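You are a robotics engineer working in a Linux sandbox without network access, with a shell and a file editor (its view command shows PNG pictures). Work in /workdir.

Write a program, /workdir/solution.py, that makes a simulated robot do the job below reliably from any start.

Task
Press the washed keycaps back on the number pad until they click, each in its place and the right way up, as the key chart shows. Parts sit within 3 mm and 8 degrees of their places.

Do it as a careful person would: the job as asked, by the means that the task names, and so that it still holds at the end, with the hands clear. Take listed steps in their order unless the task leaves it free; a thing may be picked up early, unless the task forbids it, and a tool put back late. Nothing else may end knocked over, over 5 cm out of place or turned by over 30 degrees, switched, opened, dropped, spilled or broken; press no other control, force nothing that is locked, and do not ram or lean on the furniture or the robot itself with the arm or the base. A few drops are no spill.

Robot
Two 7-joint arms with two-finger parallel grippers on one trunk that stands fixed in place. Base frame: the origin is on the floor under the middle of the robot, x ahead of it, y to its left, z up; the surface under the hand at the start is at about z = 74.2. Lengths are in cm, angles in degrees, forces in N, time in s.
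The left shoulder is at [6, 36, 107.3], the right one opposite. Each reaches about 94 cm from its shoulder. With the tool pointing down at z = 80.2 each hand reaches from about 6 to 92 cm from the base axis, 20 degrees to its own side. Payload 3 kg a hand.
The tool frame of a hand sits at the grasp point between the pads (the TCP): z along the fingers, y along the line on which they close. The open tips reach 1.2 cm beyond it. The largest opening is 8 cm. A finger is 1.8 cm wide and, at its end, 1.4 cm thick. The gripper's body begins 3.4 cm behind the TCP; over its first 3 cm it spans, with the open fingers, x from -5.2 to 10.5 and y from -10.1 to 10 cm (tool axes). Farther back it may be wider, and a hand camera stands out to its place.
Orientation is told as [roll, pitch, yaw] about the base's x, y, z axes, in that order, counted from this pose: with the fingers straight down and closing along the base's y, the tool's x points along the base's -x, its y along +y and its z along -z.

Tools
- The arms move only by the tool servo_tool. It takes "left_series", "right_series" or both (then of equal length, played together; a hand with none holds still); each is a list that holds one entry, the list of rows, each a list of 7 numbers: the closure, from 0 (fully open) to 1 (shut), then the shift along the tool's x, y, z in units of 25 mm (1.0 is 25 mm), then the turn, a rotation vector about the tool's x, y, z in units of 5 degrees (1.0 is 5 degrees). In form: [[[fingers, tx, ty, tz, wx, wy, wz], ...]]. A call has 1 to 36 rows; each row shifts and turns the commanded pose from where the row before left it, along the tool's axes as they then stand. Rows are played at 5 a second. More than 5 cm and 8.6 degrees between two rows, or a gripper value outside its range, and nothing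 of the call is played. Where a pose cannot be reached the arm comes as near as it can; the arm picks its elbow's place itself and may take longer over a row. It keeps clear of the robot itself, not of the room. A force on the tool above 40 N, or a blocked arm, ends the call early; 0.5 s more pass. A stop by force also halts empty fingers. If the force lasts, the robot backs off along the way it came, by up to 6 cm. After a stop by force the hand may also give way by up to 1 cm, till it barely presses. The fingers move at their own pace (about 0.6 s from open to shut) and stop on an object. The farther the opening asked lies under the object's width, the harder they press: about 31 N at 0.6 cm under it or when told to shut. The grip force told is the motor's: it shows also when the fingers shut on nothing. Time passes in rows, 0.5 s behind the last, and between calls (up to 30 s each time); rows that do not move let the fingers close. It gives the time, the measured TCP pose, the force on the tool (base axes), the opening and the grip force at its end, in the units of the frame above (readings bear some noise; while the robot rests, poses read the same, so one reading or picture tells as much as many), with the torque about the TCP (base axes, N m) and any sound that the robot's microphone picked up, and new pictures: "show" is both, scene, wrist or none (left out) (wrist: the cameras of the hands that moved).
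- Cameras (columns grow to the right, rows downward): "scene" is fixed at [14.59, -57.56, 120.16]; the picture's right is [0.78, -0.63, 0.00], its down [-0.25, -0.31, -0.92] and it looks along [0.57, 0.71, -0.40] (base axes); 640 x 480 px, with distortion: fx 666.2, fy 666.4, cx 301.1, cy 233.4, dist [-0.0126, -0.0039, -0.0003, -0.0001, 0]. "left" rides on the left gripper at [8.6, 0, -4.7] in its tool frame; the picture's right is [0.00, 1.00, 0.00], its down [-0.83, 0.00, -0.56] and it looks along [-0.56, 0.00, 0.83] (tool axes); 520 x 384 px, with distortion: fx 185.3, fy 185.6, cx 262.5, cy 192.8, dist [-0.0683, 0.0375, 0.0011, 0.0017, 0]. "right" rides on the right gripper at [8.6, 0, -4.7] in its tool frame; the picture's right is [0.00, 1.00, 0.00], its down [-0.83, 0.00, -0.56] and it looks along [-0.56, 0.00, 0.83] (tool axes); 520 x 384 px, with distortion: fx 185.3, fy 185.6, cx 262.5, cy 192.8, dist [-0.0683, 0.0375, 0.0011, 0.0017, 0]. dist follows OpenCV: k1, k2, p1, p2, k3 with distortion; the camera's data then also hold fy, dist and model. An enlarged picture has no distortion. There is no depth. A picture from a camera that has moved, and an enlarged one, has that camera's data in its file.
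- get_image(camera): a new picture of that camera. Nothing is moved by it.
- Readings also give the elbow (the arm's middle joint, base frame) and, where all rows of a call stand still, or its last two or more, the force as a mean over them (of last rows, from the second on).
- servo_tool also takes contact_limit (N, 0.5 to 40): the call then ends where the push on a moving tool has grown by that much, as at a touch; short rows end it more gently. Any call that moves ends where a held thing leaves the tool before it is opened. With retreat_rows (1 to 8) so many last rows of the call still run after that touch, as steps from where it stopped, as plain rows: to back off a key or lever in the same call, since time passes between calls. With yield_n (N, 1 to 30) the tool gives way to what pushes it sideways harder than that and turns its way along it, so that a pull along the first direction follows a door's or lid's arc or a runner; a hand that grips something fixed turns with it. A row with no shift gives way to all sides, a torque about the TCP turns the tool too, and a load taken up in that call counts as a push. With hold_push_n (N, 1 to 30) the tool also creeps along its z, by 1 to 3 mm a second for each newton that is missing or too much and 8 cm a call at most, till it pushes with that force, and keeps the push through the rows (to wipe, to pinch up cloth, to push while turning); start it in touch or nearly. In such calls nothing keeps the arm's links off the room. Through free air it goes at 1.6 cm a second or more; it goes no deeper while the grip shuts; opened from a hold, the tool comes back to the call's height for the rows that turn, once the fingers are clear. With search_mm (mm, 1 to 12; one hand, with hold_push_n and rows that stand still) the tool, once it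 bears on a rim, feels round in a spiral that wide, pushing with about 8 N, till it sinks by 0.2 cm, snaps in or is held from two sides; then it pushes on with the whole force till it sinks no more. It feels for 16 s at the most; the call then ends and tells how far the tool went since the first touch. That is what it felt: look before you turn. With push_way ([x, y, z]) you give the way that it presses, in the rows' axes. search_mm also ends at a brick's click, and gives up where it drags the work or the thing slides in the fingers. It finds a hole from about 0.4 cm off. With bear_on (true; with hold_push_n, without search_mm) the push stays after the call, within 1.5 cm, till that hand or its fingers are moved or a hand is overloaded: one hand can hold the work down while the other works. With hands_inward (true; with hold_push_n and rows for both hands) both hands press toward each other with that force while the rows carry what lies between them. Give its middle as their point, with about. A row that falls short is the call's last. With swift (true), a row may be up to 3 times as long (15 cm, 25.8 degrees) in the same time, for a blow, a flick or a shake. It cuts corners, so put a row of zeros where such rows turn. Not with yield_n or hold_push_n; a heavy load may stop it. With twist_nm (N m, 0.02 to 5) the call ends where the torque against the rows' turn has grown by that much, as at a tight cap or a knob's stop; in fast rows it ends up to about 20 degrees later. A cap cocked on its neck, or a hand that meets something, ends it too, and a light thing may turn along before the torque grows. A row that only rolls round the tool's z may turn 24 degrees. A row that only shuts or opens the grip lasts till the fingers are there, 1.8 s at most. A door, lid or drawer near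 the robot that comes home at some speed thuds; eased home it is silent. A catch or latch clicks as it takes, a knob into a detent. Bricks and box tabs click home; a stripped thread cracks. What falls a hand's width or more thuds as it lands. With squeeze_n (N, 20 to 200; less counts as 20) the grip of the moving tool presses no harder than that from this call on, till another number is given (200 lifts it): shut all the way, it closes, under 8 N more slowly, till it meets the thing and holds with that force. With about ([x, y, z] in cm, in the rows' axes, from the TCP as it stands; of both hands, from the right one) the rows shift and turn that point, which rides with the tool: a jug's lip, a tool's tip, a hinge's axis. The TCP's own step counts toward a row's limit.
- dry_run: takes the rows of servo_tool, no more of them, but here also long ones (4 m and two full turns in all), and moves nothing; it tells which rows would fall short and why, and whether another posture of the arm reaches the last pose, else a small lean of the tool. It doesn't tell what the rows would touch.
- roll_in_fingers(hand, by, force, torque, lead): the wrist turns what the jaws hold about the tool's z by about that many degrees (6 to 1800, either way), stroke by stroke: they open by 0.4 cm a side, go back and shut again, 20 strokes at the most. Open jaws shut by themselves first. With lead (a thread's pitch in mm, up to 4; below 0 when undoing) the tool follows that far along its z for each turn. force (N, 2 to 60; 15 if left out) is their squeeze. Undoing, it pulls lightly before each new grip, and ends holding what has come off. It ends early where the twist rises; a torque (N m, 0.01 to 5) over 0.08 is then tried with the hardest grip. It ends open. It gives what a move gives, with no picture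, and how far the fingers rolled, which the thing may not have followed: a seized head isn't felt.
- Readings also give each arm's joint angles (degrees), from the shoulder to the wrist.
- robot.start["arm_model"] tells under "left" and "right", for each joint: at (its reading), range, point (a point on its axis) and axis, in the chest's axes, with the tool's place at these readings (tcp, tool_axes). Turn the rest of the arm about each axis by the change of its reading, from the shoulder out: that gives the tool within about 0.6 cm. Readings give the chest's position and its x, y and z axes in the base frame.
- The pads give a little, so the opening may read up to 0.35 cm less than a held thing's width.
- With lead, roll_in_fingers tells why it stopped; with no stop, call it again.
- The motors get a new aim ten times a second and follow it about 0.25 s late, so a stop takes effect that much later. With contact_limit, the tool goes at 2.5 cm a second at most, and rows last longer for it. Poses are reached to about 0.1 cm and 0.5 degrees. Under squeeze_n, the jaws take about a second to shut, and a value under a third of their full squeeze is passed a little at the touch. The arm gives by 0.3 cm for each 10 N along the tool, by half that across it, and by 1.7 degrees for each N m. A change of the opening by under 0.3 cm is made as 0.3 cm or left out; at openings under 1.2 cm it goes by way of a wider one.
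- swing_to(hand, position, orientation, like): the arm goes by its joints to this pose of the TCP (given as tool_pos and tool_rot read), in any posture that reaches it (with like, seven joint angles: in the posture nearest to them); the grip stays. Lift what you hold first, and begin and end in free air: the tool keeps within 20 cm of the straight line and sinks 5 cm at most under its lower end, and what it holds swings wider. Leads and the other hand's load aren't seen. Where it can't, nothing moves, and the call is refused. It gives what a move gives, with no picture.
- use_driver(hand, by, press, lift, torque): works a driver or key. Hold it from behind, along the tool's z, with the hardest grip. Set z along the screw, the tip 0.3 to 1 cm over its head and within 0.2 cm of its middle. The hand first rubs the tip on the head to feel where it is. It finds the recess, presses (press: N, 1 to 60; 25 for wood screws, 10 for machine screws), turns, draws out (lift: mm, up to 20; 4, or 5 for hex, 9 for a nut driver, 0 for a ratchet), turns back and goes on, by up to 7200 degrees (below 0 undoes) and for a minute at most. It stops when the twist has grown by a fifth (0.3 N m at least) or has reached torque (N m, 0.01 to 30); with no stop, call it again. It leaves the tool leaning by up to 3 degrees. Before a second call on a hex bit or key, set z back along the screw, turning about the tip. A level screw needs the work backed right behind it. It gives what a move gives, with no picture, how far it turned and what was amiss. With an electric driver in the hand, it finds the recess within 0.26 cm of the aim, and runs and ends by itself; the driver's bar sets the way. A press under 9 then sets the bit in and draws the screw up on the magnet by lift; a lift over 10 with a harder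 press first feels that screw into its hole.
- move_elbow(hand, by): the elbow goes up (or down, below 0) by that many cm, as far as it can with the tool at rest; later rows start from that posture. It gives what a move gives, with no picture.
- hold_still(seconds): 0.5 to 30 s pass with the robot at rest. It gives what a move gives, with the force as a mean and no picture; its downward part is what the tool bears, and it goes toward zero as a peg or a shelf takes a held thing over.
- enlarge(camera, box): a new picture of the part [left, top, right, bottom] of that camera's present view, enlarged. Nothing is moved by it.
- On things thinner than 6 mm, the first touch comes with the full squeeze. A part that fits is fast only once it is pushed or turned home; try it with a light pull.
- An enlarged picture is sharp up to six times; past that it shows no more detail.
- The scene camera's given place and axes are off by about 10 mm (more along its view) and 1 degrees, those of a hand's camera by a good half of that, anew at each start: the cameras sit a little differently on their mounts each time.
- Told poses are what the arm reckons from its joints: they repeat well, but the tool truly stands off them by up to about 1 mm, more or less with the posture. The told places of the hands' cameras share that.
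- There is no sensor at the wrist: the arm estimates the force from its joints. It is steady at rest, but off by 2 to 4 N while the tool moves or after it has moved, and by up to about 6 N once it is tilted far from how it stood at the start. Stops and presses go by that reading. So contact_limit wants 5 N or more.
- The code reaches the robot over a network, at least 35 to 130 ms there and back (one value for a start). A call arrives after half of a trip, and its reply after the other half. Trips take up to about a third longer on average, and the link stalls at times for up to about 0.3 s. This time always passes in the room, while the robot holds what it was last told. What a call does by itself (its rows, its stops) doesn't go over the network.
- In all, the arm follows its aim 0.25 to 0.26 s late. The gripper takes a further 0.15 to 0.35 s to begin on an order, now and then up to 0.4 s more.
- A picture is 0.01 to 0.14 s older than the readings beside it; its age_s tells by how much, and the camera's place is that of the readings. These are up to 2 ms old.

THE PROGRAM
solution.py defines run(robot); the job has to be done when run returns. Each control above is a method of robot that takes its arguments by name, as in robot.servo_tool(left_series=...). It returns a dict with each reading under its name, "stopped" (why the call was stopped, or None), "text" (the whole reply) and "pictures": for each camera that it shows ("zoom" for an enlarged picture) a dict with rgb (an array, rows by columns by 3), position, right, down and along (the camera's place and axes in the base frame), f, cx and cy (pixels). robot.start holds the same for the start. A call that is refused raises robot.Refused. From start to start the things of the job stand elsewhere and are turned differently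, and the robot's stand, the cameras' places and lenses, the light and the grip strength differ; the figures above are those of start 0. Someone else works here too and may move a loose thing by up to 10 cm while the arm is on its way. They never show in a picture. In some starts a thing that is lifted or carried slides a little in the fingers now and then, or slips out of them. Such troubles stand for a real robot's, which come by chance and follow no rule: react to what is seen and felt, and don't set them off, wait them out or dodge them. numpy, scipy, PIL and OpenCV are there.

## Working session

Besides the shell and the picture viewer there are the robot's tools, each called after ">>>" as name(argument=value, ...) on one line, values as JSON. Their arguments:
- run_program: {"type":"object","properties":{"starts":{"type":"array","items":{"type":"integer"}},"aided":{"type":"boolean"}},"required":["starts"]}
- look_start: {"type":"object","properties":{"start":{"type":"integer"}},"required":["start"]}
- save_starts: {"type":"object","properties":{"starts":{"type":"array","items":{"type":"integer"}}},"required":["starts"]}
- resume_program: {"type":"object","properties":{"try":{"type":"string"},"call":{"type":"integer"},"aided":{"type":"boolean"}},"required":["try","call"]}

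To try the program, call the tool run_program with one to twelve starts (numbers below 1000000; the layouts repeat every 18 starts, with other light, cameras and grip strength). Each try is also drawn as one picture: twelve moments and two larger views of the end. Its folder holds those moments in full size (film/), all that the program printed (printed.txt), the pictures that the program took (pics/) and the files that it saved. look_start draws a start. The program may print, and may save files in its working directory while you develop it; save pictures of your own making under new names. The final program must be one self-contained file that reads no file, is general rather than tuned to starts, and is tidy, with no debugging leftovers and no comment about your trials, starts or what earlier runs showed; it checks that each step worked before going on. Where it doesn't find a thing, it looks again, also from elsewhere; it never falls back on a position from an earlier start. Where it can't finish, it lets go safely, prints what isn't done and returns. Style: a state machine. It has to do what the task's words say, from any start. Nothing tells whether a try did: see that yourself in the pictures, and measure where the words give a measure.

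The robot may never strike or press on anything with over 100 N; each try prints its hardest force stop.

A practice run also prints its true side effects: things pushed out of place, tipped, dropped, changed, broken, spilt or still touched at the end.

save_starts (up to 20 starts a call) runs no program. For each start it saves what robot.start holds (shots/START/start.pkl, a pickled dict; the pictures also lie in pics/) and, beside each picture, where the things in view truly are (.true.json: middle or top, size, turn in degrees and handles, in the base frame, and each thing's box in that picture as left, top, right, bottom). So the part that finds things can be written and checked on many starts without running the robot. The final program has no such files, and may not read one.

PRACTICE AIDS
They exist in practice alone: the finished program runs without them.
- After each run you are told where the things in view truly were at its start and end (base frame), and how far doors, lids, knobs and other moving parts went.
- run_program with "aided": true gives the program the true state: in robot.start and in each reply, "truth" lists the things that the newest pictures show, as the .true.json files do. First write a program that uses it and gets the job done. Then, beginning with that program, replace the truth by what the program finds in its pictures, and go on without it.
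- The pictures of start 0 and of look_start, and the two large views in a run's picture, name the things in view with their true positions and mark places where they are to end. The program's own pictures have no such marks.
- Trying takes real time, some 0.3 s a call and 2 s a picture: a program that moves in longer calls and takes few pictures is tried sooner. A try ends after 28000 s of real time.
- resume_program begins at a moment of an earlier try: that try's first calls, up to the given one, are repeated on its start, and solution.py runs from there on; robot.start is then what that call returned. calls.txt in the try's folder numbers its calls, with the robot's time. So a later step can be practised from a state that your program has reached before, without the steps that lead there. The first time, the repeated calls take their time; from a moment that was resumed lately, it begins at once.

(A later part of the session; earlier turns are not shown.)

```bash
cd /workdir && cat src/a_head.py src/b_geometry.py src/c_view.py
```

```text
"""Press the loose keycaps back onto the number pad.

Lengths are in cm, angles in degrees. The axes of the pad and of a cap: x toward
the top of the legend, y to its left, z up. The pad's origin is the middle of its
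key grid, level with the red sliders; a cap's origin is the middle of its rim.
A hand pose is (x, y, z, roll, pitch, yaw), with the yaw unwrapped.
"""
import base64
import copy
import itertools
import zlib
from collections import Counter, deque, namedtuple

import cv2
import numpy as np
from scipy import ndimage
from scipy.spatial.transform import Rotation

# The key chart: row and column of the middle of each key.
CHART = {
    "numlock": (0, 0), "slash": (0, 1), "star": (0, 2), "minus": (0, 3),
    "seven": (1, 0), "eight": (1, 1), "nine": (1, 2), "plus": (1.5, 3),
    "four": (2, 0), "five": (2, 1), "six": (2, 2),
    "one": (3, 0), "two": (3, 1), "three": (3, 2), "enter": (3.5, 3),
    "zero": (4, 0.5), "point": (4, 2),
}
FITTED = "numlock"
KEYS = [key for key in CHART if key != FITTED]
# In this order all but the last three have room for the fingers beside them.
ORDER = ["zero", "point", "star", "three", "six", "four", "enter", "minus",
         "slash", "one", "five", "nine", "seven", "plus", "two", "eight"]
PITCH = 1.905
SLOT = {key: np.array([(2 - row) * PITCH, (1.5 - column) * PITCH, 0.0])
        for key, (row, column) in CHART.items()}

# Shapes of the parts.
CAP_HEIGHT, TOP_INSET, CAP_CORNER = 1.25, 0.23, 0.125
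CAP_HALF = {key: np.array([0.9, 0.9]) for key in CHART}
CAP_HALF.update(plus=np.array([1.852, 0.9]), enter=np.array([1.852, 0.9]),
                zero=np.array([0.9, 1.852]))
CAP_PROFILE = ((0, 0), (0.5, 0), (1.19, 0.18), (CAP_HEIGHT, TOP_INSET))  # height and inset
LEGEND_HEIGHT = 1.27
CAP_WALL, SOCKET_HALF, SOCKET_DEPTH = 0.15, 0.295, 0.09
SEAT, UNSNAPPED = -0.065, 0.1  # the rim of a seated cap, and of one that only rests on its stem
GRIP_HEIGHT = 0.18  # of the fingers' ends over a cap's rim
SLIDER_HALF = 0.364
STEM_HALF, STEM_HEIGHT = 0.21, 0.38
PAD_BOX = ((-5.65, 6.85), (-4.75, 4.75), (-2.0, CAP_HEIGHT))
STEM_BOX = ((-STEM_HALF, STEM_HALF), (-STEM_HALF, STEM_HALF), (0, STEM_HEIGHT))
SPOT_BOX = ((-1.5, 1.5), (-1.5, 1.5), (0, 1.8))
SLIDER_HEIGHT = 2.02  # over the mat
BOARD_LEAN, BOARD_PITCH, BOARD_GRID_MIDDLE = 30.0, 4.7, 13.0
STAND = ((0, -15, 0), (0, 15, 0), (20, -15, 0), (20, 15, 0), (16, -15, 27), (16, 15, 27))
TABLE = 74.2  # about; measured anew at the pad

# The robot, in the tool's axes.
TIP, FINGER_HALF, FINGER_THICK, FULL_OPENING = 1.2, 0.9, 1.4, 8.0
HAND_BOXES = (((-3.3, 3.3), (-10.3, 10.3), (-11.0, -3.4)),  # gripper
              ((3.3, 10.8), (-2.2, 2.2), (-9.0, -3.0)),  # camera
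              ((-5.0, 5.0), (-5.0, 5.0), (-26.0, -11.0)))  # wrist
ARM_LENGTH, WRIST_OFFSET, WRIST_TO_TCP = 71.9, 8.8, 20.7
MOST_INWARD_LEAN = 30.0
PITCHES = range(-20, 51, 5)  # at which the hand can work on the table
ROW_UNITS = np.array([2.5, 2.5, 2.5, 5.0, 5.0, 5.0])
MOST_ROWS, MOST_ZOOM = 36, 6
SPARE_REACH, SPARE_GAP = 0.5, 0.6
CRUISE_HEIGHT, CARRY_HEIGHT = 6.6, 4.0  # over the table: of the TCP, and of a cap in the fingers

LOOK_LIFT = 4.8  # of the hand over a cap that it looks at
SLACK = 0.7  # of the open fingers around a cap
HOVER, LOW_RELEASE = 2.0, 0.8  # of a cap's rim over the sliders
MOST_PRESS = 30.0  # N
SIDE_GIVE = 0.04  # cm for each N

EDGE_NOISE = 0.8  # pixels
FACE_NOISE = 0.15  # of its contrast
LEAST_MATCH, FAIR_MATCH = 0.9, 0.8  # to tell a legend from the others, and to follow a known one


# ---------------------------------------------------------------- geometry

FINGERS_DOWN = np.diag([-1.0, 1.0, -1.0])


def frame(position=(0, 0, 0), rotation=np.eye(3)):
    matrix = np.eye(4)
    matrix[:3, :3], matrix[:3, 3] = rotation, position
    return matrix


def euler(roll, pitch, yaw):
    return Rotation.from_euler("xyz", [roll, pitch, yaw], degrees=True).as_matrix()


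def level(position, yaw):
    return frame(position, euler(0, 0, yaw))


def nudge(change):
    """The frame for a shift and a rotation vector."""
    return frame(change[:3], Rotation.from_rotvec(change[3:], degrees=True).as_matrix())


def difference(first, second):
    """The nudge that takes the first frame to the second, in the axes of the first."""
    step = inverse(first) @ second
    return np.r_[step[:3, 3], Rotation.from_matrix(step[:3, :3]).as_rotvec(degrees=True)]


def inverse(matrix):
    return frame(-matrix[:3, 3] @ matrix[:3, :3], matrix[:3, :3].T)


def apply(matrix, points):
    return np.asarray(points, float) @ matrix[:3, :3].T + matrix[:3, 3]


def tool_frame(pose):
    return frame(pose[:3], euler(*pose[3:]) @ FINGERS_DOWN)


def tool_pose(matrix, near_yaw):
    angles = Rotation.from_matrix(matrix[:3, :3] @ FINGERS_DOWN).as_euler("xyz", degrees=True)
    return np.r_[matrix[:3, 3], angles[:2], near_yaw + wrap(angles[2] - near_yaw)]


def wrap(angle):
    return (angle + 180.0) % 360.0 - 180.0


def heading(vector):
    return np.degrees(np.arctan2(vector[1], vector[0]))


def direction(angle):
    return np.array([np.cos(np.radians(angle)), np.sin(np.radians(angle)), 0.0])


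def tilt_of(matrix):
    return np.degrees(np.arccos(np.clip(matrix[2, 2], -1, 1)))


def apart(first, second):
    """Distance seen from above."""
    return float(np.hypot(first[0] - second[0], first[1] - second[1]))


def triangulate(eyes, points):
    """The point nearest to the lines of sight; along them it stays near the points."""
    rays = np.subtract(points, eyes)
    rays /= np.linalg.norm(rays, axis=1)[:, None]
    across = 1.01 * np.eye(3) - rays[:, :, None] * rays[:, None]
    return np.linalg.solve(across.sum(axis=0), np.einsum("kij,kj->i", across, points))


def middle_of(cap):
    return apply(cap, [0, 0, CAP_HEIGHT / 2])


def corners(box):
    return np.array(list(itertools.product(*box)), float)


def cap_vertices(key):
    points = []
    for height, inset in CAP_PROFILE:
        for quarter in range(4):
            middle = np.sign(direction(45 + 90 * quarter)[:2]) * (CAP_HALF[key] - inset - CAP_CORNER)
            for angle in (0, 30, 60, 90):
                points.append([*(middle + CAP_CORNER * direction(90 * quarter + angle)[:2]), height])
    return np.array(points)


CAP_SHAPE = {key: cap_vertices(key) for key in CHART}


# ---------------------------------------------------------------- pictures and fitting

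def camera_frame(picture):
    axes = np.stack([picture["right"], picture["down"], picture["along"]], axis=1)
    return frame(picture["position"], Rotation.from_matrix(axes).as_matrix())


class View:
    """An undistorted picture; mount leads from the camera's told frame to its true one."""

    def __init__(self, picture, told, mount):
        self.rgb = picture["rgb"].astype(np.float32)
        self.told = told
        self.pose = self.told @ mount
        self.focal = float(picture["f"])
        self.centre = np.array([picture["cx"], picture["cy"]], float)
        self.size = np.array(self.rgb.shape[1::-1])
        smooth = cv2.GaussianBlur(self.rgb, (0, 0), 0.8)
        self.red = smooth[..., 0] - smooth[..., 1:].max(axis=2)
        self.tone = 16.0 * np.sqrt(smooth + 4.0)
        self.grey = smooth.mean(axis=2)
        self.dusk = 50.0 * np.log(self.grey + 8.0)  # brings out what is dark
        self.hidden = np.zeros(self.rgb.shape[:2], np.uint8)

    def seen(self, thing):
        """A frame of the base, in the camera's axes."""
        return inverse(self.pose) @ thing

    def pixels(self, seen, points):
        local = apply(seen, points)
        return local[..., :2] / np.maximum(local[..., 2:], 0.1) * self.focal + self.centre

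    def project(self, points):
        return self.pixels(inverse(self.pose), points)

    def scale(self, seen):
        """Pixels for each cm at a thing."""
        return self.focal / max(seen[2, 3], 1.0)

    def on_plane(self, pixels, height):
        rays = np.c_[(pixels - self.centre) / self.focal, np.ones(len(pixels))] @ self.pose[:3, :3].T
        origin = self.pose[:3, 3]
        return origin + rays * ((height - origin[2]) / rays[:, 2:])

    def hide(self, points, margin=3):
        """Rule out the pixels behind a convex body."""
        hull = cv2.convexHull(np.clip(self.project(points), -5000, 5000).astype(np.int32))
        cv2.fillConvexPoly(self.hidden, hull, 1)
        cv2.polylines(self.hidden, [hull], True, 1, 2 * margin)

    def shows(self, pixels, margin=2):
        inside = ((pixels >= margin) & (pixels < self.size - 1 - margin)).all(axis=-1)
        index = np.clip(np.round(pixels), 0, self.size - 1).astype(int)
        return inside & (self.hidden[index[..., 1], index[..., 0]] == 0)


def sample(image, pixels):
    return cv2.remap(image, pixels.astype(np.float32), None, cv2.INTER_LINEAR,
                     borderMode=cv2.BORDER_REPLICATE)


class Term:
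    """What a picture tells of some points of a thing; called with the thing's frame, it gives the misfits."""

    def __init__(self, view, points, weights, pixels, expected, match=0.0):
        self.view, self.points, self.weights, self.pixels = view, points, weights, pixels
        self.expected, self.match = expected, match

    def __call__(self, seen):
        return ((self.view.pixels(seen, self.points) - self.pixels) * self.weights).sum(axis=1)

    def met(self, seen):
        return int((np.abs(self(seen)) < 2).sum())


def no_term(view):
    return Term(view, np.zeros((0, 3)), np.zeros((0, 2)), np.zeros((0, 2)), 0)


def edge_term(view, seen, points, normals, image, reach, least):
    """The strongest edges along the normals: falling ones in a plain image, any in a coloured one."""
    pixels = view.pixels(seen, points)
    shown = view.shows(pixels)
    if not shown.any():
        return no_term(view)
    points, pixels, normals = points[shown], pixels[shown], normals[shown]
    span = int(np.ceil(2 * max(reach * view.scale(seen), 1.5))) + 3
    steps = np.arange(-span, span + 1) / 2
    line = pixels[:, None] + normals[:, None] * steps[:, None]
    along = np.c_[-normals[:, 1], normals[:, 0]][:, None]
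    profile = sum(sample(image, line + side * along) for side in (-1.5, 0, 1.5)) / 3
    slope = profile[:, :-4] - profile[:, 4:]
    slope = slope if image.ndim == 2 else np.linalg.norm(slope, axis=2)
    peak = slope[:, 1:-1].argmax(axis=1) + 1
    before, best, after = (slope[np.arange(len(peak)), peak + k] for k in (-1, 0, 1))
    fine = 0.25 * (before - after) / np.minimum(before - 2 * best + after, -1e-6)
    good = (best > least) & (best >= before) & (best >= after)
    found = pixels + normals * (steps[peak + 2] + fine)[:, None]
    return Term(view, points[good], normals[good] / EDGE_NOISE, found[good], len(points))


def solve(misfits, start, spread, rounds=3):
    """Robust Gauss-Newton; each parameter has a prior of this spread around zero."""
    values, spread = np.array(start, float), np.asarray(spread, float)
    free = np.flatnonzero(spread > 0)
    for _ in range(rounds):
        misfit = misfits(values)
        slopes = np.stack([(misfits(values + 1e-2 * np.eye(len(values))[k]) - misfit) / 1e-2
                           for k in free], axis=1)
        weighted = slopes / (1.0 + misfit ** 2)[:, None]
        normal = weighted.T @ slopes + np.diag(spread[free] ** -2.0)
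        values[free] -= np.linalg.solve(normal, weighted.T @ misfit + values[free] / spread[free] ** 2)
    return values


def refine(guess, spread, views, features, reaches):
    """Fit a thing's frame; features(view, seen, reach) gives its misfit terms in a view."""
    change = np.zeros(6)
    for reach in reaches:
        terms = [(view.seen(guess), term) for view in views
                 for term in features(view, view.seen(guess @ nudge(change)), reach)]

        def misfits(values):
            step = nudge(values)
            return np.concatenate([term(seen @ step) for seen, term in terms])

        change = solve(misfits, change, spread)
    return guess @ nudge(change)


# ---------------------------------------------------------------- the pad

def slider_edges(view, seen, reach, keys=KEYS):
    """The outlines of the red sliders, where they aren't hidden by their stems or seen at a flat angle."""
    if not keys:
        return no_term(view)
    sides = np.array([direction(angle) for angle in (0, 90, 180, 270)]).repeat(6, axis=0)
    tangents = np.c_[-sides[:, 1], sides[:, 0], sides[:, 2]]
    outline = SLIDER_HALF * (sides + tangents * np.tile([-0.75, -0.5, -0.2, 0.2, 0.5, 0.75], 4)[:, None])
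    slots = np.array([SLOT[key] for key in keys]).repeat(len(outline), axis=0)
    outline, sides, tangents = (np.tile(each, (len(keys), 1)) for each in (outline, sides, tangents))
    rays = inverse(seen)[:3, 3] - slots - outline
    passing = outline[:, None] + (rays / rays[:, 2:])[:, None] * np.linspace(0, STEM_HEIGHT, 6)[:, None]
    clear = np.linalg.norm(passing[..., :2], axis=2).min(axis=1) > STEM_HALF + 0.07
    clear &= np.abs((rays * sides).sum(axis=1) / rays[:, 2] + 0.4) < 1.4
    points, sides, tangents = (slots + outline)[clear], sides[clear], tangents[clear]
    pixels = view.pixels(seen, points)
    along = view.pixels(seen, points + 0.01 * tangents) - pixels
    normals = np.c_[along[:, 1], -along[:, 0]] / np.linalg.norm(along, axis=1)[:, None]
    normals *= np.sign(((view.pixels(seen, points + 0.01 * sides) - pixels) * normals).sum(axis=1))[:, None]
    return edge_term(view, seen, points, normals, view.red, reach, 6.0)


def red_spots(view):
    """The middles of the red spots in a picture, in pixels."""
    smooth = cv2.GaussianBlur(view.rgb, (0, 0), 1.0)
    red, green, blue = smooth.transpose(2, 0, 1)
    mask = (view.red > 12) & (red > 1.35 * np.maximum(green, blue)) & (green - blue < 0.2 * (red - blue))
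    mask = cv2.morphologyEx((mask & (view.hidden == 0)).astype(np.uint8), cv2.MORPH_CLOSE, np.ones((3, 3)))
    _, _, stats, middles = cv2.connectedComponentsWithStats(mask)
    areas = stats[1:, cv2.CC_STAT_AREA]
    large = areas > 0.25 * np.median(areas[areas >= 6]) if (areas >= 6).any() else areas >= 6
    return middles[1:][large]


def match_grid(view, height, yaws):
    """Lay the key grid over the red spots: (sliders met, the pad's frame as this view has it)."""
    spots = red_spots(view)
    if len(spots) < 3:
        return 0, None
    grid = np.array([SLOT[key][:2] for key in KEYS])
    best = (np.inf,)
    for level_z in height + np.arange(-1.5, 1.6, 0.5):
        found = view.on_plane(spots, level_z + 0.1)[:, :2]
        anchors = found[np.argsort(np.linalg.norm(found - np.median(found, axis=0), axis=1))[:3]]
        for yaw in yaws:
            turned = grid @ euler(0, 0, yaw)[:2, :2].T
            shifts = (anchors[:, None] - turned).reshape(-1, 2)
            gaps = np.linalg.norm((shifts[:, None] + turned)[:, :, None] - found, axis=3)
            cost = np.minimum(gaps.min(axis=2), 0.6).sum(axis=1)
            if cost.min() < best[0]:
                best = (cost.min(), gaps[cost.argmin()], level([*shifts[cost.argmin()], level_z], yaw))
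    _, gaps, guess = best
    met = gaps.min(axis=1) < 0.6
    points = np.c_[grid[met], np.full(met.sum(), 0.1)]
    targets = spots[gaps.argmin(axis=1)[met]]
    seen = view.seen(guess)
    change = solve(lambda values: (view.pixels(seen @ nudge(values), points) - targets).ravel() / 3,
                   np.zeros(6), [1, 1, 1, 1, 1, 5], rounds=6)
    return int(met.sum()), guess @ nudge(change)


def fit_mount(views, sights):
    """From the pad as each view has it: the camera's mount, the pad's frame, the share of edges met."""
    def unpack(values):
        return nudge(values[:6]), first @ nudge(np.r_[values[6:9], 0, 0, values[9]])

    def seen_in(values):
        mount, pad = unpack(values)
        return [inverse(view.told @ mount) @ pad for view in views]

    first = level(sights[0][:3, 3], heading(sights[0][:, 0]))
    spread = [0.8, 0.8, 0.8, 1, 1, 1, 3, 3, 3, 5]
    grid = np.array([SLOT[key] for key in KEYS])
    targets = [view.project(apply(sight, grid)) for view, sight in zip(views, sights)]
    values = np.zeros(10)
    for noise in (60, 10, 2):
        values = solve(lambda v: np.concatenate([(view.pixels(seen, grid) - target).ravel() / noise
                                                 for view, seen, target in zip(views, seen_in(v), targets)]),
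                       values, spread, rounds=4)
    for reach in (0.15, 0.08, 0.06):
        terms = [slider_edges(view, seen, reach) for view, seen in zip(views, seen_in(values))]
        values = solve(lambda v: np.concatenate([term(seen) for term, seen in zip(terms, seen_in(v))]),
                       values, spread)
    met = sum(term.met(seen) for term, seen in zip(terms, seen_in(values)))
    return *unpack(values), met / max(sum(term.expected for term in terms), 1)
```

```bash
cd /workdir && cat src/d_caps.py src/d_find.py src/e_stray.py; cut -c1-140 src/a_legends.py | head -8; tail -5 src/a_legends.py | cut -c1-140
```

```text
# ---------------------------------------------------------------- the caps

# A flat side of a cap: its picture, the place of each dot, its half size, and 1 for the top or -1 for the underside.
Face = namedtuple("Face", "image points half side")
FACE_DOTS, COARSE_DOTS = 50, 25  # to the cm


def plane_grid(shape, dots, height):
    """Points of a level plane in rows that run to the right, the first row foremost."""
    x, y = np.meshgrid(*(((count - 1) / 2 - np.arange(count)) / dots for count in shape), indexing="ij")
    return np.dstack([x, y, np.full(x.shape, height)])


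def legend_image(key, dots):
    bits = np.unpackbits(np.frombuffer(zlib.decompress(base64.b64decode(LEGEND_BITS)), np.uint8))
    bitmap = bits.reshape(len(CHART), 220, 136)[list(CHART).index(key)].astype(np.float32)
    bitmap = (bitmap if CAP_HALF[key][0] > 1 else bitmap[46:-46])[:, 4:-4]
    return cv2.resize(bitmap, None, fx=dots / 100, fy=dots / 100, interpolation=cv2.INTER_AREA)


def legend_face(key):
    image = legend_image(key, FACE_DOTS)
    return Face(image, plane_grid(image.shape, FACE_DOTS, LEGEND_HEIGHT), CAP_HALF[key] - TOP_INSET - 0.02, 1)


def under_face(key):
    """The rim and the socket, which are lighter than the hollow."""
    points = plane_grid(np.round(2 * CAP_HALF[key] * FACE_DOTS).astype(int), FACE_DOTS, 0.0)
    rim = (np.abs(points[..., :2]) > CAP_HALF[key] - CAP_WALL).any(axis=2)
    aside = np.abs(points[..., :2]).max(axis=2)
    points[..., 2] = np.interp(aside, [0.42, 0.68], [SOCKET_DEPTH, 0])
    image = rim + 0.8 * (np.abs(aside - SOCKET_HALF) < 0.055)
    return Face(image.astype(np.float32), points, CAP_HALF[key] - 0.02, -1)


LEGENDS = {key: legend_face(key) for key in CHART}
UNDERSIDES = {key: under_face(key) for key in CHART}
COARSE_LEGENDS = {key: cv2.GaussianBlur(legend_image(key, COARSE_DOTS), (0, 0), 1.0) for key in CHART}


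def unshaded(image, shown, blur):
    """An image less its broad light and shade."""
    weight = shown.astype(np.float32)
    broad, share = (cv2.GaussianBlur(each, (0, 0), blur) for each in (image * weight, weight))
    return image - broad / (share + 1e-3)


def face_term(view, seen, reach, face, shift=(0, 0, 0)):
    """How a face of a cap lies against its look in the picture; match is their correlation."""
    points = face.points + shift
    sight = inverse(seen)[:3, 3] - points
    if face.side * sight[0, 0, 2] < 0.15 * np.linalg.norm(sight[0, 0]):
        return no_term(view)
    pixels = view.pixels(seen, points)
    blurred_with = face.points - 0.04 * sight / np.abs(sight[..., 2:])
    shown = view.shows(pixels) & (np.abs(blurred_with[..., :2]) < face.half).all(axis=2)
    if shown.mean() < 0.5:
        return no_term(view)
    blur = max(reach * FACE_DOTS / 2.5, 0.8)
    pattern = cv2.GaussianBlur(face.image, (0, 0), np.hypot(blur, FACE_DOTS / view.scale(seen)))
    near = shown & (ndimage.maximum_filter(pattern, 9) > 0.1)
    slope = np.stack(np.gradient(pattern), axis=2)
    image = cv2.GaussianBlur(sample(view.grey if face.side > 0 else view.dusk, pixels), (0, 0), blur)
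    image, pattern = (unshaded(each, shown, 7 + 2.5 * blur) for each in (image, pattern))
    if near.sum() < 50 or image[near].std() < 0.3:
        return no_term(view)
    match = float(np.corrcoef(image[near], pattern[near])[0, 1])
    image = (image - image[near].mean()) / image[near].std() * pattern[near].std() + pattern[near].mean()
    used = near & (np.linalg.norm(slope, axis=2) > 0.06 / blur)
    used[1::2], used[:, 1::2] = False, False
    stretch = np.stack(np.gradient(pixels, axis=(0, 1)), axis=2)[used]
    slope = np.linalg.solve(stretch, slope[used][..., None])[..., 0]
    found = pixels[used] - slope * ((image - pattern)[used] / (slope ** 2).sum(axis=1))[:, None]
    return Term(view, points[used], slope / FACE_NOISE, found, int(used.sum()), match)


def outline_term(view, seen, reach, vertices):
    """The outline of a convex body."""
    pixels = view.pixels(seen, vertices)
    hull = cv2.convexHull(pixels.astype(np.float32), returnPoints=False)[:, 0]
    points, normals = [], []
    for first, second in zip(hull, np.roll(hull, -1)):
        along = pixels[second] - pixels[first]
        length = np.linalg.norm(along)
        count = int(round(length / view.scale(seen) / 0.05))
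        for share in (np.arange(count) + 0.5) / max(count, 1):
            points.append(vertices[first] + share * (vertices[second] - vertices[first]))
            normals.append([along[1] / length, -along[0] / length])
    return edge_term(view, seen, np.reshape(points, (-1, 3)), np.reshape(normals, (-1, 2)), view.tone, reach, 4.0)


def fit_cap(view, key, guess, spread, reaches=(0.15, 0.1, 0.06, 0.04, 0.03, 0.03)):
    """A cap's frame from its legend and outline, and how well the legend matches."""
    def features(view, seen, reach):
        return [face_term(view, seen, reach, LEGENDS[key]), outline_term(view, seen, reach, CAP_SHAPE[key])]

    place = refine(guess, spread, [view], features, reaches)
    return place, face_term(view, view.seen(place), 0.03, LEGENDS[key]).match


def fit_legend(view, key, guess, spread, reaches=(0.15, 0.1, 0.05, 0.03)):
    """The same from the legend alone, for a cap whose outline is lost among other things."""
    place = refine(guess, spread, [view], lambda view, seen, reach: [face_term(view, seen, reach, LEGENDS[key])], reaches)
    return place, face_term(view, view.seen(place), 0.03, LEGENDS[key]).match


def legend_guesses(view, keys, around, radius, turns):
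    """Where each legend fits best near this frame, in its plane: (correlation, key, frame), best first."""
    size = int(2 * (radius + 1.2) * COARSE_DOTS)
    grid = plane_grid((size, size), COARSE_DOTS, LEGEND_HEIGHT)
    smooth = cv2.GaussianBlur(view.grey, (0, 0), max(0.4 * view.scale(view.seen(around)) / COARSE_DOTS, 0.1))
    kernel = cv2.getStructuringElement(cv2.MORPH_ELLIPSE, (9, 9))
    best = {}
    for turn in turns:
        turned = around @ level([0, 0, 0], turn)
        pixels = view.pixels(view.seen(turned), grid)
        print_only = cv2.morphologyEx(sample(smooth, pixels), cv2.MORPH_TOPHAT, kernel) * view.shows(pixels)
        print_only = cv2.GaussianBlur(print_only, (0, 0), 0.9)
        for key in keys:
            legend = COARSE_LEGENDS[key]
            scores = cv2.matchTemplate(print_only, legend, cv2.TM_CCOEFF_NORMED)
            scores *= cv2.matchTemplate(print_only, legend, cv2.TM_CCORR) > 4 * legend.sum()
            _, score, _, (column, row) = cv2.minMaxLoc(scores)
            if key not in best or score > best[key][0]:
                shift = ((size - np.array(legend.shape)) / 2 - [row, column]) / COARSE_DOTS
                best[key] = (score, key, turned @ frame([*shift, 0]))
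    return sorted(best.values(), key=lambda guess: -guess[0])


def read_cap(view, keys, around, radius, spread, turns=range(0, 360, 8)):
    """Which of these caps lies near this frame, legend up: (key, frame), or (None, None)."""
    fits = [(*fit_cap(view, key, guess, spread), key)
            for score, key, guess in legend_guesses(view, keys, around, radius, turns)[:3] if score > 0.45]
    place, match, key = max(fits, key=lambda fit: fit[1], default=(None, 0, None))
    return (key, place) if match > LEAST_MATCH else (None, None)


def fit_pad(view, guess, spread, seated, empty, reaches=(0.1, 0.06, 0.04, 0.03)):
    """The pad's frame from the legends of the seated caps and the bare sliders, and the points met."""
    low_view = copy.copy(view)
    low_view.hidden = view.hidden.copy()
    for key in set(CHART) - set(empty):
        low_view.hide(apply(guess, CAP_SHAPE[key] + SLOT[key]))

    def features(view, seen, reach):
        legends = [face_term(view, seen, reach, LEGENDS[key], SLOT[key] + [0, 0, SEAT]) for key in seated]
        return [slider_edges(low_view, seen, reach, empty), *(term for term in legends if term.match > 0.6)]

    pad = refine(guess, spread, [view], features, reaches)
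    return pad, sum(term.met(view.seen(pad)) for term in features(view, view.seen(pad), 0.03))


# ---------------------------------------------------------------- finding things on the table

MAP_STEP = 0.25
MAP = np.stack(np.meshgrid(np.arange(30, 112, MAP_STEP), np.arange(-62, 66, MAP_STEP), indexing="ij"), axis=2)


def map_of(view, image, height):
    """A picture laid onto a level plane, and where it shows that plane."""
    pixels = view.project(np.dstack([MAP, np.full(MAP.shape[:2], height)]))
    return sample(image, pixels), view.shows(pixels)


def spot_pad(view):
    """Where most of the sliders' red is: (how much, its place)."""
    red, green, blue = view.rgb.transpose(2, 0, 1)
    redness = np.clip((red - green - 2 * np.abs(green - blue)) / (red + 20), 0, 1)
    plan, shown = map_of(view, redness, TABLE + SLIDER_HEIGHT)
    amount = cv2.GaussianBlur(plan * shown, (0, 0), 2.5 / MAP_STEP)
    best = np.unravel_index(amount.argmax(), amount.shape)
    return float(amount[best]), np.r_[MAP[best], TABLE + SLIDER_HEIGHT]


def board_pattern():
    """Points on the chart's board in the axes of its stand, with their lightness and orange."""
    up, left = (each.ravel() for each in np.meshgrid(np.arange(0.4, 25, 0.94), np.arange(-14.1, 14.2, 0.94)))
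    middle = np.c_[up - BOARD_GRID_MIDDLE, left] * PITCH / BOARD_PITCH
    looks = np.tile([1.0, 0.0], (len(up), 1))
    looks[(np.abs(middle) < [2.6 * PITCH, 2.12 * PITCH]).all(axis=1), 0] = 0.5
    for key in CHART:
        looks[(np.abs(middle - SLOT[key][:2]) < CAP_HALF[key] - 0.03).all(axis=1)] = (
            (0.5, 1.0) if key == "enter" else (0.0, 0.0))
    lean = np.radians(BOARD_LEAN)
    return np.c_[up * np.sin(lean), left, up * np.cos(lean) + 0.2], looks


def find_chart(views, pad):
    """The stand's frame (its origin under the middle of the board's lower edge) and the match."""
    points, looks = board_pattern()
    images = []
    for view in views:
        light = np.log(cv2.GaussianBlur(view.rgb, (0, 0), 1.2) + 12)
        images.append(np.dstack([light.mean(axis=2), 0.7 * np.clip(light[..., 0] - light[..., 2] - 0.4, 0, 2)]))

    def matches(places, yaw, every):
        total = 0
        for view, image in zip(views, images):
            pixels = view.project(places[:, None] + points[::every] @ euler(0, 0, yaw).T)
            total = total + correlation(sample(image, pixels), looks[::every], view.shows(pixels), 0.5)
        return total / len(views)

    place, yaw = np.r_[pad[:2, 3] + [22, 0], TABLE], 0.0
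    for reach, step, turn, turn_step, every in ((24, 2, 48, 8, 7), (3, 0.75, 9, 3, 2), (0.8, 0.2, 3, 1, 1)):
        shifts = np.arange(-reach, reach + step / 2, step)
        places = place + np.array(list(itertools.product(shifts, shifts, [0])))
        yaws = yaw + np.arange(-turn, turn + 1, turn_step)
        scores = np.array([matches(places, each, every) for each in yaws])
        best = np.unravel_index(scores.argmax(), scores.shape)
        place, yaw = places[best[1]], yaws[best[0]]
    return level(place, yaw), float(scores[best])


def correlation(values, pattern, shown, least_shown):
    """Of each row of values (rows, points, channels) with the pattern, over the points shown."""
    weight = shown[..., None].astype(np.float32)
    count = np.maximum(weight.sum(axis=1, keepdims=True), 1)
    values, pattern = ((each - (each * weight).sum(axis=1, keepdims=True) / count) * weight
                       for each in (values, pattern))
    norm = np.sqrt((values ** 2).sum(axis=(1, 2)) * (pattern ** 2).sum(axis=(1, 2))) + 1e-6
    return (values * pattern).sum(axis=(1, 2)) / norm * np.minimum(shown.mean(axis=1) / least_shown, 1)


def loose_spots(view, table):
    """The places of the cap-sized spots that stand out from the table around them."""
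    plan, shown = map_of(view, cv2.GaussianBlur(view.rgb, (0, 0), 0.6), table + CAP_HEIGHT / 2)
    around = cv2.medianBlur(plan.astype(np.uint8), 2 * int(3.5 / MAP_STEP) + 1)
    contrast = np.log((plan + 10) / (around + 10.0))
    unlike = np.abs(contrast).max(axis=2) > 0.25
    labels, count = ndimage.label(ndimage.binary_opening(
        ndimage.binary_fill_holes(ndimage.binary_closing(unlike & shown)), np.ones((4, 4))))
    spots = []
    for label in range(1, count + 1):
        patch = labels == label
        if (2.2 < patch.sum() * MAP_STEP ** 2 < 24 and shown[ndimage.binary_dilation(patch)].all()
                and np.percentile(contrast[patch, 2], 15) < -0.2):
            spots.append(np.r_[MAP[patch].mean(axis=0), table])
    return spots


# ---------------------------------------------------------------- a cap that lies any way up

# side: of the face that was seen from the eye.
Stray = namedtuple("Stray", "key cap side eye")
PATCH_DOTS = 14
PATCH = plane_grid((2 * PATCH_DOTS + 1,) * 2, PATCH_DOTS, 0.0).reshape(-1, 3)
PATCH = PATCH[np.linalg.norm(PATCH, axis=1) < 1.0]
SLANTS = [(slant, way) for slant, ways in ((0, 1), (28, 4), (43, 7), (55, 10), (64, 13))
          for way in np.arange(ways) * 180 / ways]


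def face_looks(face):
    """A face as an eye far up the z axis sees it from many sides: rotations, patches, and masks for these."""
    sweep = 360 if face.side > 0 else 90 if face.half[0] == face.half[1] else 180
    rotations = np.array([euler(0, 0, way) @ euler(slant + 90 - 90 * face.side, 0, 0) @ euler(0, 0, spin)
                          for slant, way in SLANTS for spin in range(0, sweep, 10)])
    depth = np.zeros((len(rotations), len(PATCH)))
    for _ in range(2):
        flat = PATCH[:, :2] - depth[..., None] * rotations[:, None, :2, 2]
        on_face = flat @ np.linalg.inv(rotations[:, :2, :2]).transpose(0, 2, 1)
        dots = (face.points[0, 0, :2] - on_face)[..., ::-1] * FACE_DOTS
        depth = sample(face.points[..., 2] - face.points[0, 0, 2], dots)
    masks = (np.abs(on_face) < face.half - 0.03).all(axis=2).astype(np.float32)
    patches = sample(cv2.GaussianBlur(face.image, (0, 0), 0.065 * FACE_DOTS), dots)
    patches = (patches - (patches * masks).sum(axis=1, keepdims=True) / masks.sum(axis=1, keepdims=True)) * masks
    return rotations, patches / np.linalg.norm(patches, axis=1, keepdims=True), masks


def face_guesses(view, face, looks, height, count=3):
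    """Frames of the cap for the places in a picture that look most like its face, if that is about this high."""
    rotations, patches, masks = looks
    eye = view.pose[:3, 3]
    scale = view.focal / np.linalg.norm(view.on_plane(view.size[None] / 2, height) - eye)
    grid = np.dstack(np.meshgrid(*(np.arange(0.4 * scale, size - 0.4 * scale, 0.1 * scale) for size in view.size)))
    places = view.on_plane(grid.reshape(-1, 2), height)
    toward = (eye - places) / np.linalg.norm(eye - places, axis=1)[:, None]
    across = np.cross(view.pose[:3, 1], toward)
    across /= np.linalg.norm(across, axis=1)[:, None]
    axes = np.stack([across, np.cross(toward, across), toward], axis=2)
    image = cv2.GaussianBlur(view.grey if face.side > 0 else view.dusk, (0, 0), 0.05 * scale)
    scores, best = np.zeros(len(places)), np.zeros(len(places), int)
    for part in np.array_split(np.arange(len(places)), len(places) // 1000 + 1):
        pixels = view.project(places[part, None] + PATCH @ axes[part].transpose(0, 2, 1))
        seen, shown = sample(image, pixels), sample(view.hidden, pixels) == 0
        seen = (seen - np.ma.array(seen, mask=~shown).mean(axis=1, keepdims=True).filled(0).astype(np.float32)) * shown
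        scatter = seen ** 2 @ masks.T - (seen @ masks.T) ** 2 / masks.sum(axis=1)
        fits = seen @ patches.T / np.sqrt(scatter + 1.0 * masks.sum(axis=1))
        scores[part], best[part] = fits.max(axis=1), fits.argmax(axis=1)
    scores = scores.reshape(grid.shape[:2]) * view.shows(grid)
    peaks = np.flatnonzero(scores == ndimage.maximum_filter(scores, 9))
    guesses = []
    for peak in peaks[np.argsort(-scores.flat[peaks])][:count]:
        for flip in (np.eye(3), np.diag([1.0, 1.0, -1.0])):
            rotation = axes[peak] @ flip @ rotations[best[peak]] @ flip
            guesses.append(frame(places[peak], rotation) @ frame(-face.points[0, 0] * [0, 0, 1]))
    return guesses


def hide_known(view, caps):
    """Rule out the tops of those of these caps that are in plain view."""
    for key, place in caps.items():
        cap, match = fit_legend(view, key, place, [0.1, 0.1, 0.1, 0, 0, 0], (0.1, 0.05))
        if match > LEAST_MATCH:
            view.hide(apply(cap, CAP_SHAPE[key][CAP_SHAPE[key][:, 2] > 1]))


def fit_face(view, face, guess):
    """A cap's frame from one face in one view, which leaves its distance in doubt, and the match."""
    middle = face.points[0, 0] * [0, 0, 1]
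    place = refine(guess @ frame(middle), [1, 1, 1, 12, 12, 12], [view],
                   lambda view, seen, reach: [face_term(view, seen, reach, face, -middle)],
                   (0.15, 0.1, 0.07, 0.05)) @ frame(-middle)
    return place, face_term(view, view.seen(place), 0.03, face).match


def stray_guesses(views, keys, height):
    """How one of these caps may lie at about this height, the likeliest first."""
    fits = []
    shapes = {tuple(sorted(CAP_HALF[key])): key for key in keys[::-1]}
    for key, face in [(key, LEGENDS[key]) for key in keys] + [(key, UNDERSIDES[key]) for key in shapes.values()]:
        looks = face_looks(face)
        for view in views:
            for guess in face_guesses(view, face, looks, height):
                cap, match = fit_face(view, face, guess)
                fits.append((match - 0.06 * face.side, Stray(key, cap, face.side, view.pose[:3, 3])))
    return [stray for _, stray in sorted(fits, key=lambda fit: -fit[0])]


def fit_stray(views, stray):
    """Fit a guess to all views: (how strongly they back it, the fitted guess)."""
    def features(view, seen, reach):
        terms = [face_term(view, seen, reach, face) for face in (LEGENDS[stray.key], UNDERSIDES[stray.key])]
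        return [term if term.match > 0.55 else no_term(view) for term in terms]

    def backing(cap, reach=0.12):
        return sum((term.match - 0.55) ** 2 for view in views
                   for term in features(view, view.seen(cap), reach) if term.match)

    ray = (stray.cap[:3, 3] - stray.eye) / np.linalg.norm(stray.cap[:3, 3] - stray.eye)
    cap = max((frame(shift * ray) @ stray.cap for shift in sorted(np.arange(-1.2, 1.3, 0.15), key=abs)),
              key=lambda cap: round(backing(cap), 2))
    cap = max((cap @ level([0, 0, 0], turn) for turn in (0, 90, 180, 270)), key=backing)
    cap = refine(cap, [0.3, 0.3, 0.3, 10, 10, 10], views, features, (0.15, 0.1, 0.06, 0.04))
    return backing(cap, 0.04), stray._replace(cap=cap)

# The legends in the order of CHART: a bitmap of 220 by 136 dots for each, 100 dots to the cm.
LEGEND_BITS = """
eNrt3bGS3DaaAGBg4Vtc4DIudHAl7CNcqEA1eJV7BIcOppqcmmBCvcHOowjaCRT6DdaYUqBQUDk4uAwBB5BNEv8PqtktT0uaMf6yy/KnniYJgB
z8JAgQ0qJFixYPFoFQCyASBoDGHoNm6Ec0/oTZBLsC/5H/JLTsB3DMSi30TtnOFGB2nYv5Z+lHP0IXP0aXwYcJIoK38c0I3R6u4rUfQM3A9nA9
Agl0BFnBHQLxdgv4b1vA/sAQE8gCKAayBkaV0CXoIAgXS1BWRAQ8vi9BJvhlBuKJsCy+NLsJ9s2oxWeEMKvA7dcDaXJtFhA94TE1TalHYDH9dT
TCqD3wGImKNkE/QmpRvYout+Y9WKW7ay9M2INM3xbTeXLvJ0gNOdAg3k6gdP60F+/cBL24Tz8u3tsFPmSIpgAPgX8CLAaHv8OhrXzwCO4D2NNQ
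HNwEMYMbjtbkox3LI0Y/l8dQYhk+xr577/ZlmoBPRSj3kEtd5kLO9ZMh14vI9ZKriuULnrLpv4RrbtqJ1aJFixYtWjy54BH3Gs8BMpwBlP8S0L
aNorjd8RdL4EesQjzu1nnv7gqb49C291Qamm5a0Wh6peca+fd9NHuqQMQ8dBuD0PMF0uTMKtkpYUNZUgv0zqC+jyy6QBfCI/aYcgLID7KIwqQS
d4VkIfhSEAunI6uhGKBjJAOYfZHjwECnes70gFxYxzI1AMRG3A8h7sHqTBn4ixArzroExJV5Y6TYX1gnSmdV1atGjRokWLFi2e/J2aHnXZ8Zjf
Jw0tvt0Qc8tkv4zJ95LhjKlLCUM7BqAxGAwWglUOguGexL4E5lk0JdCUq1oAQURXAgniLQKpPYIeQZ6ECEFAEP8s0KD+ReCxpKQSHi0Cng8Elh
g8llSmGIz4DYKGBZTyVFiEqW5pWcjjDZ++nRAtWnyN+H9AIhjA
"""
```

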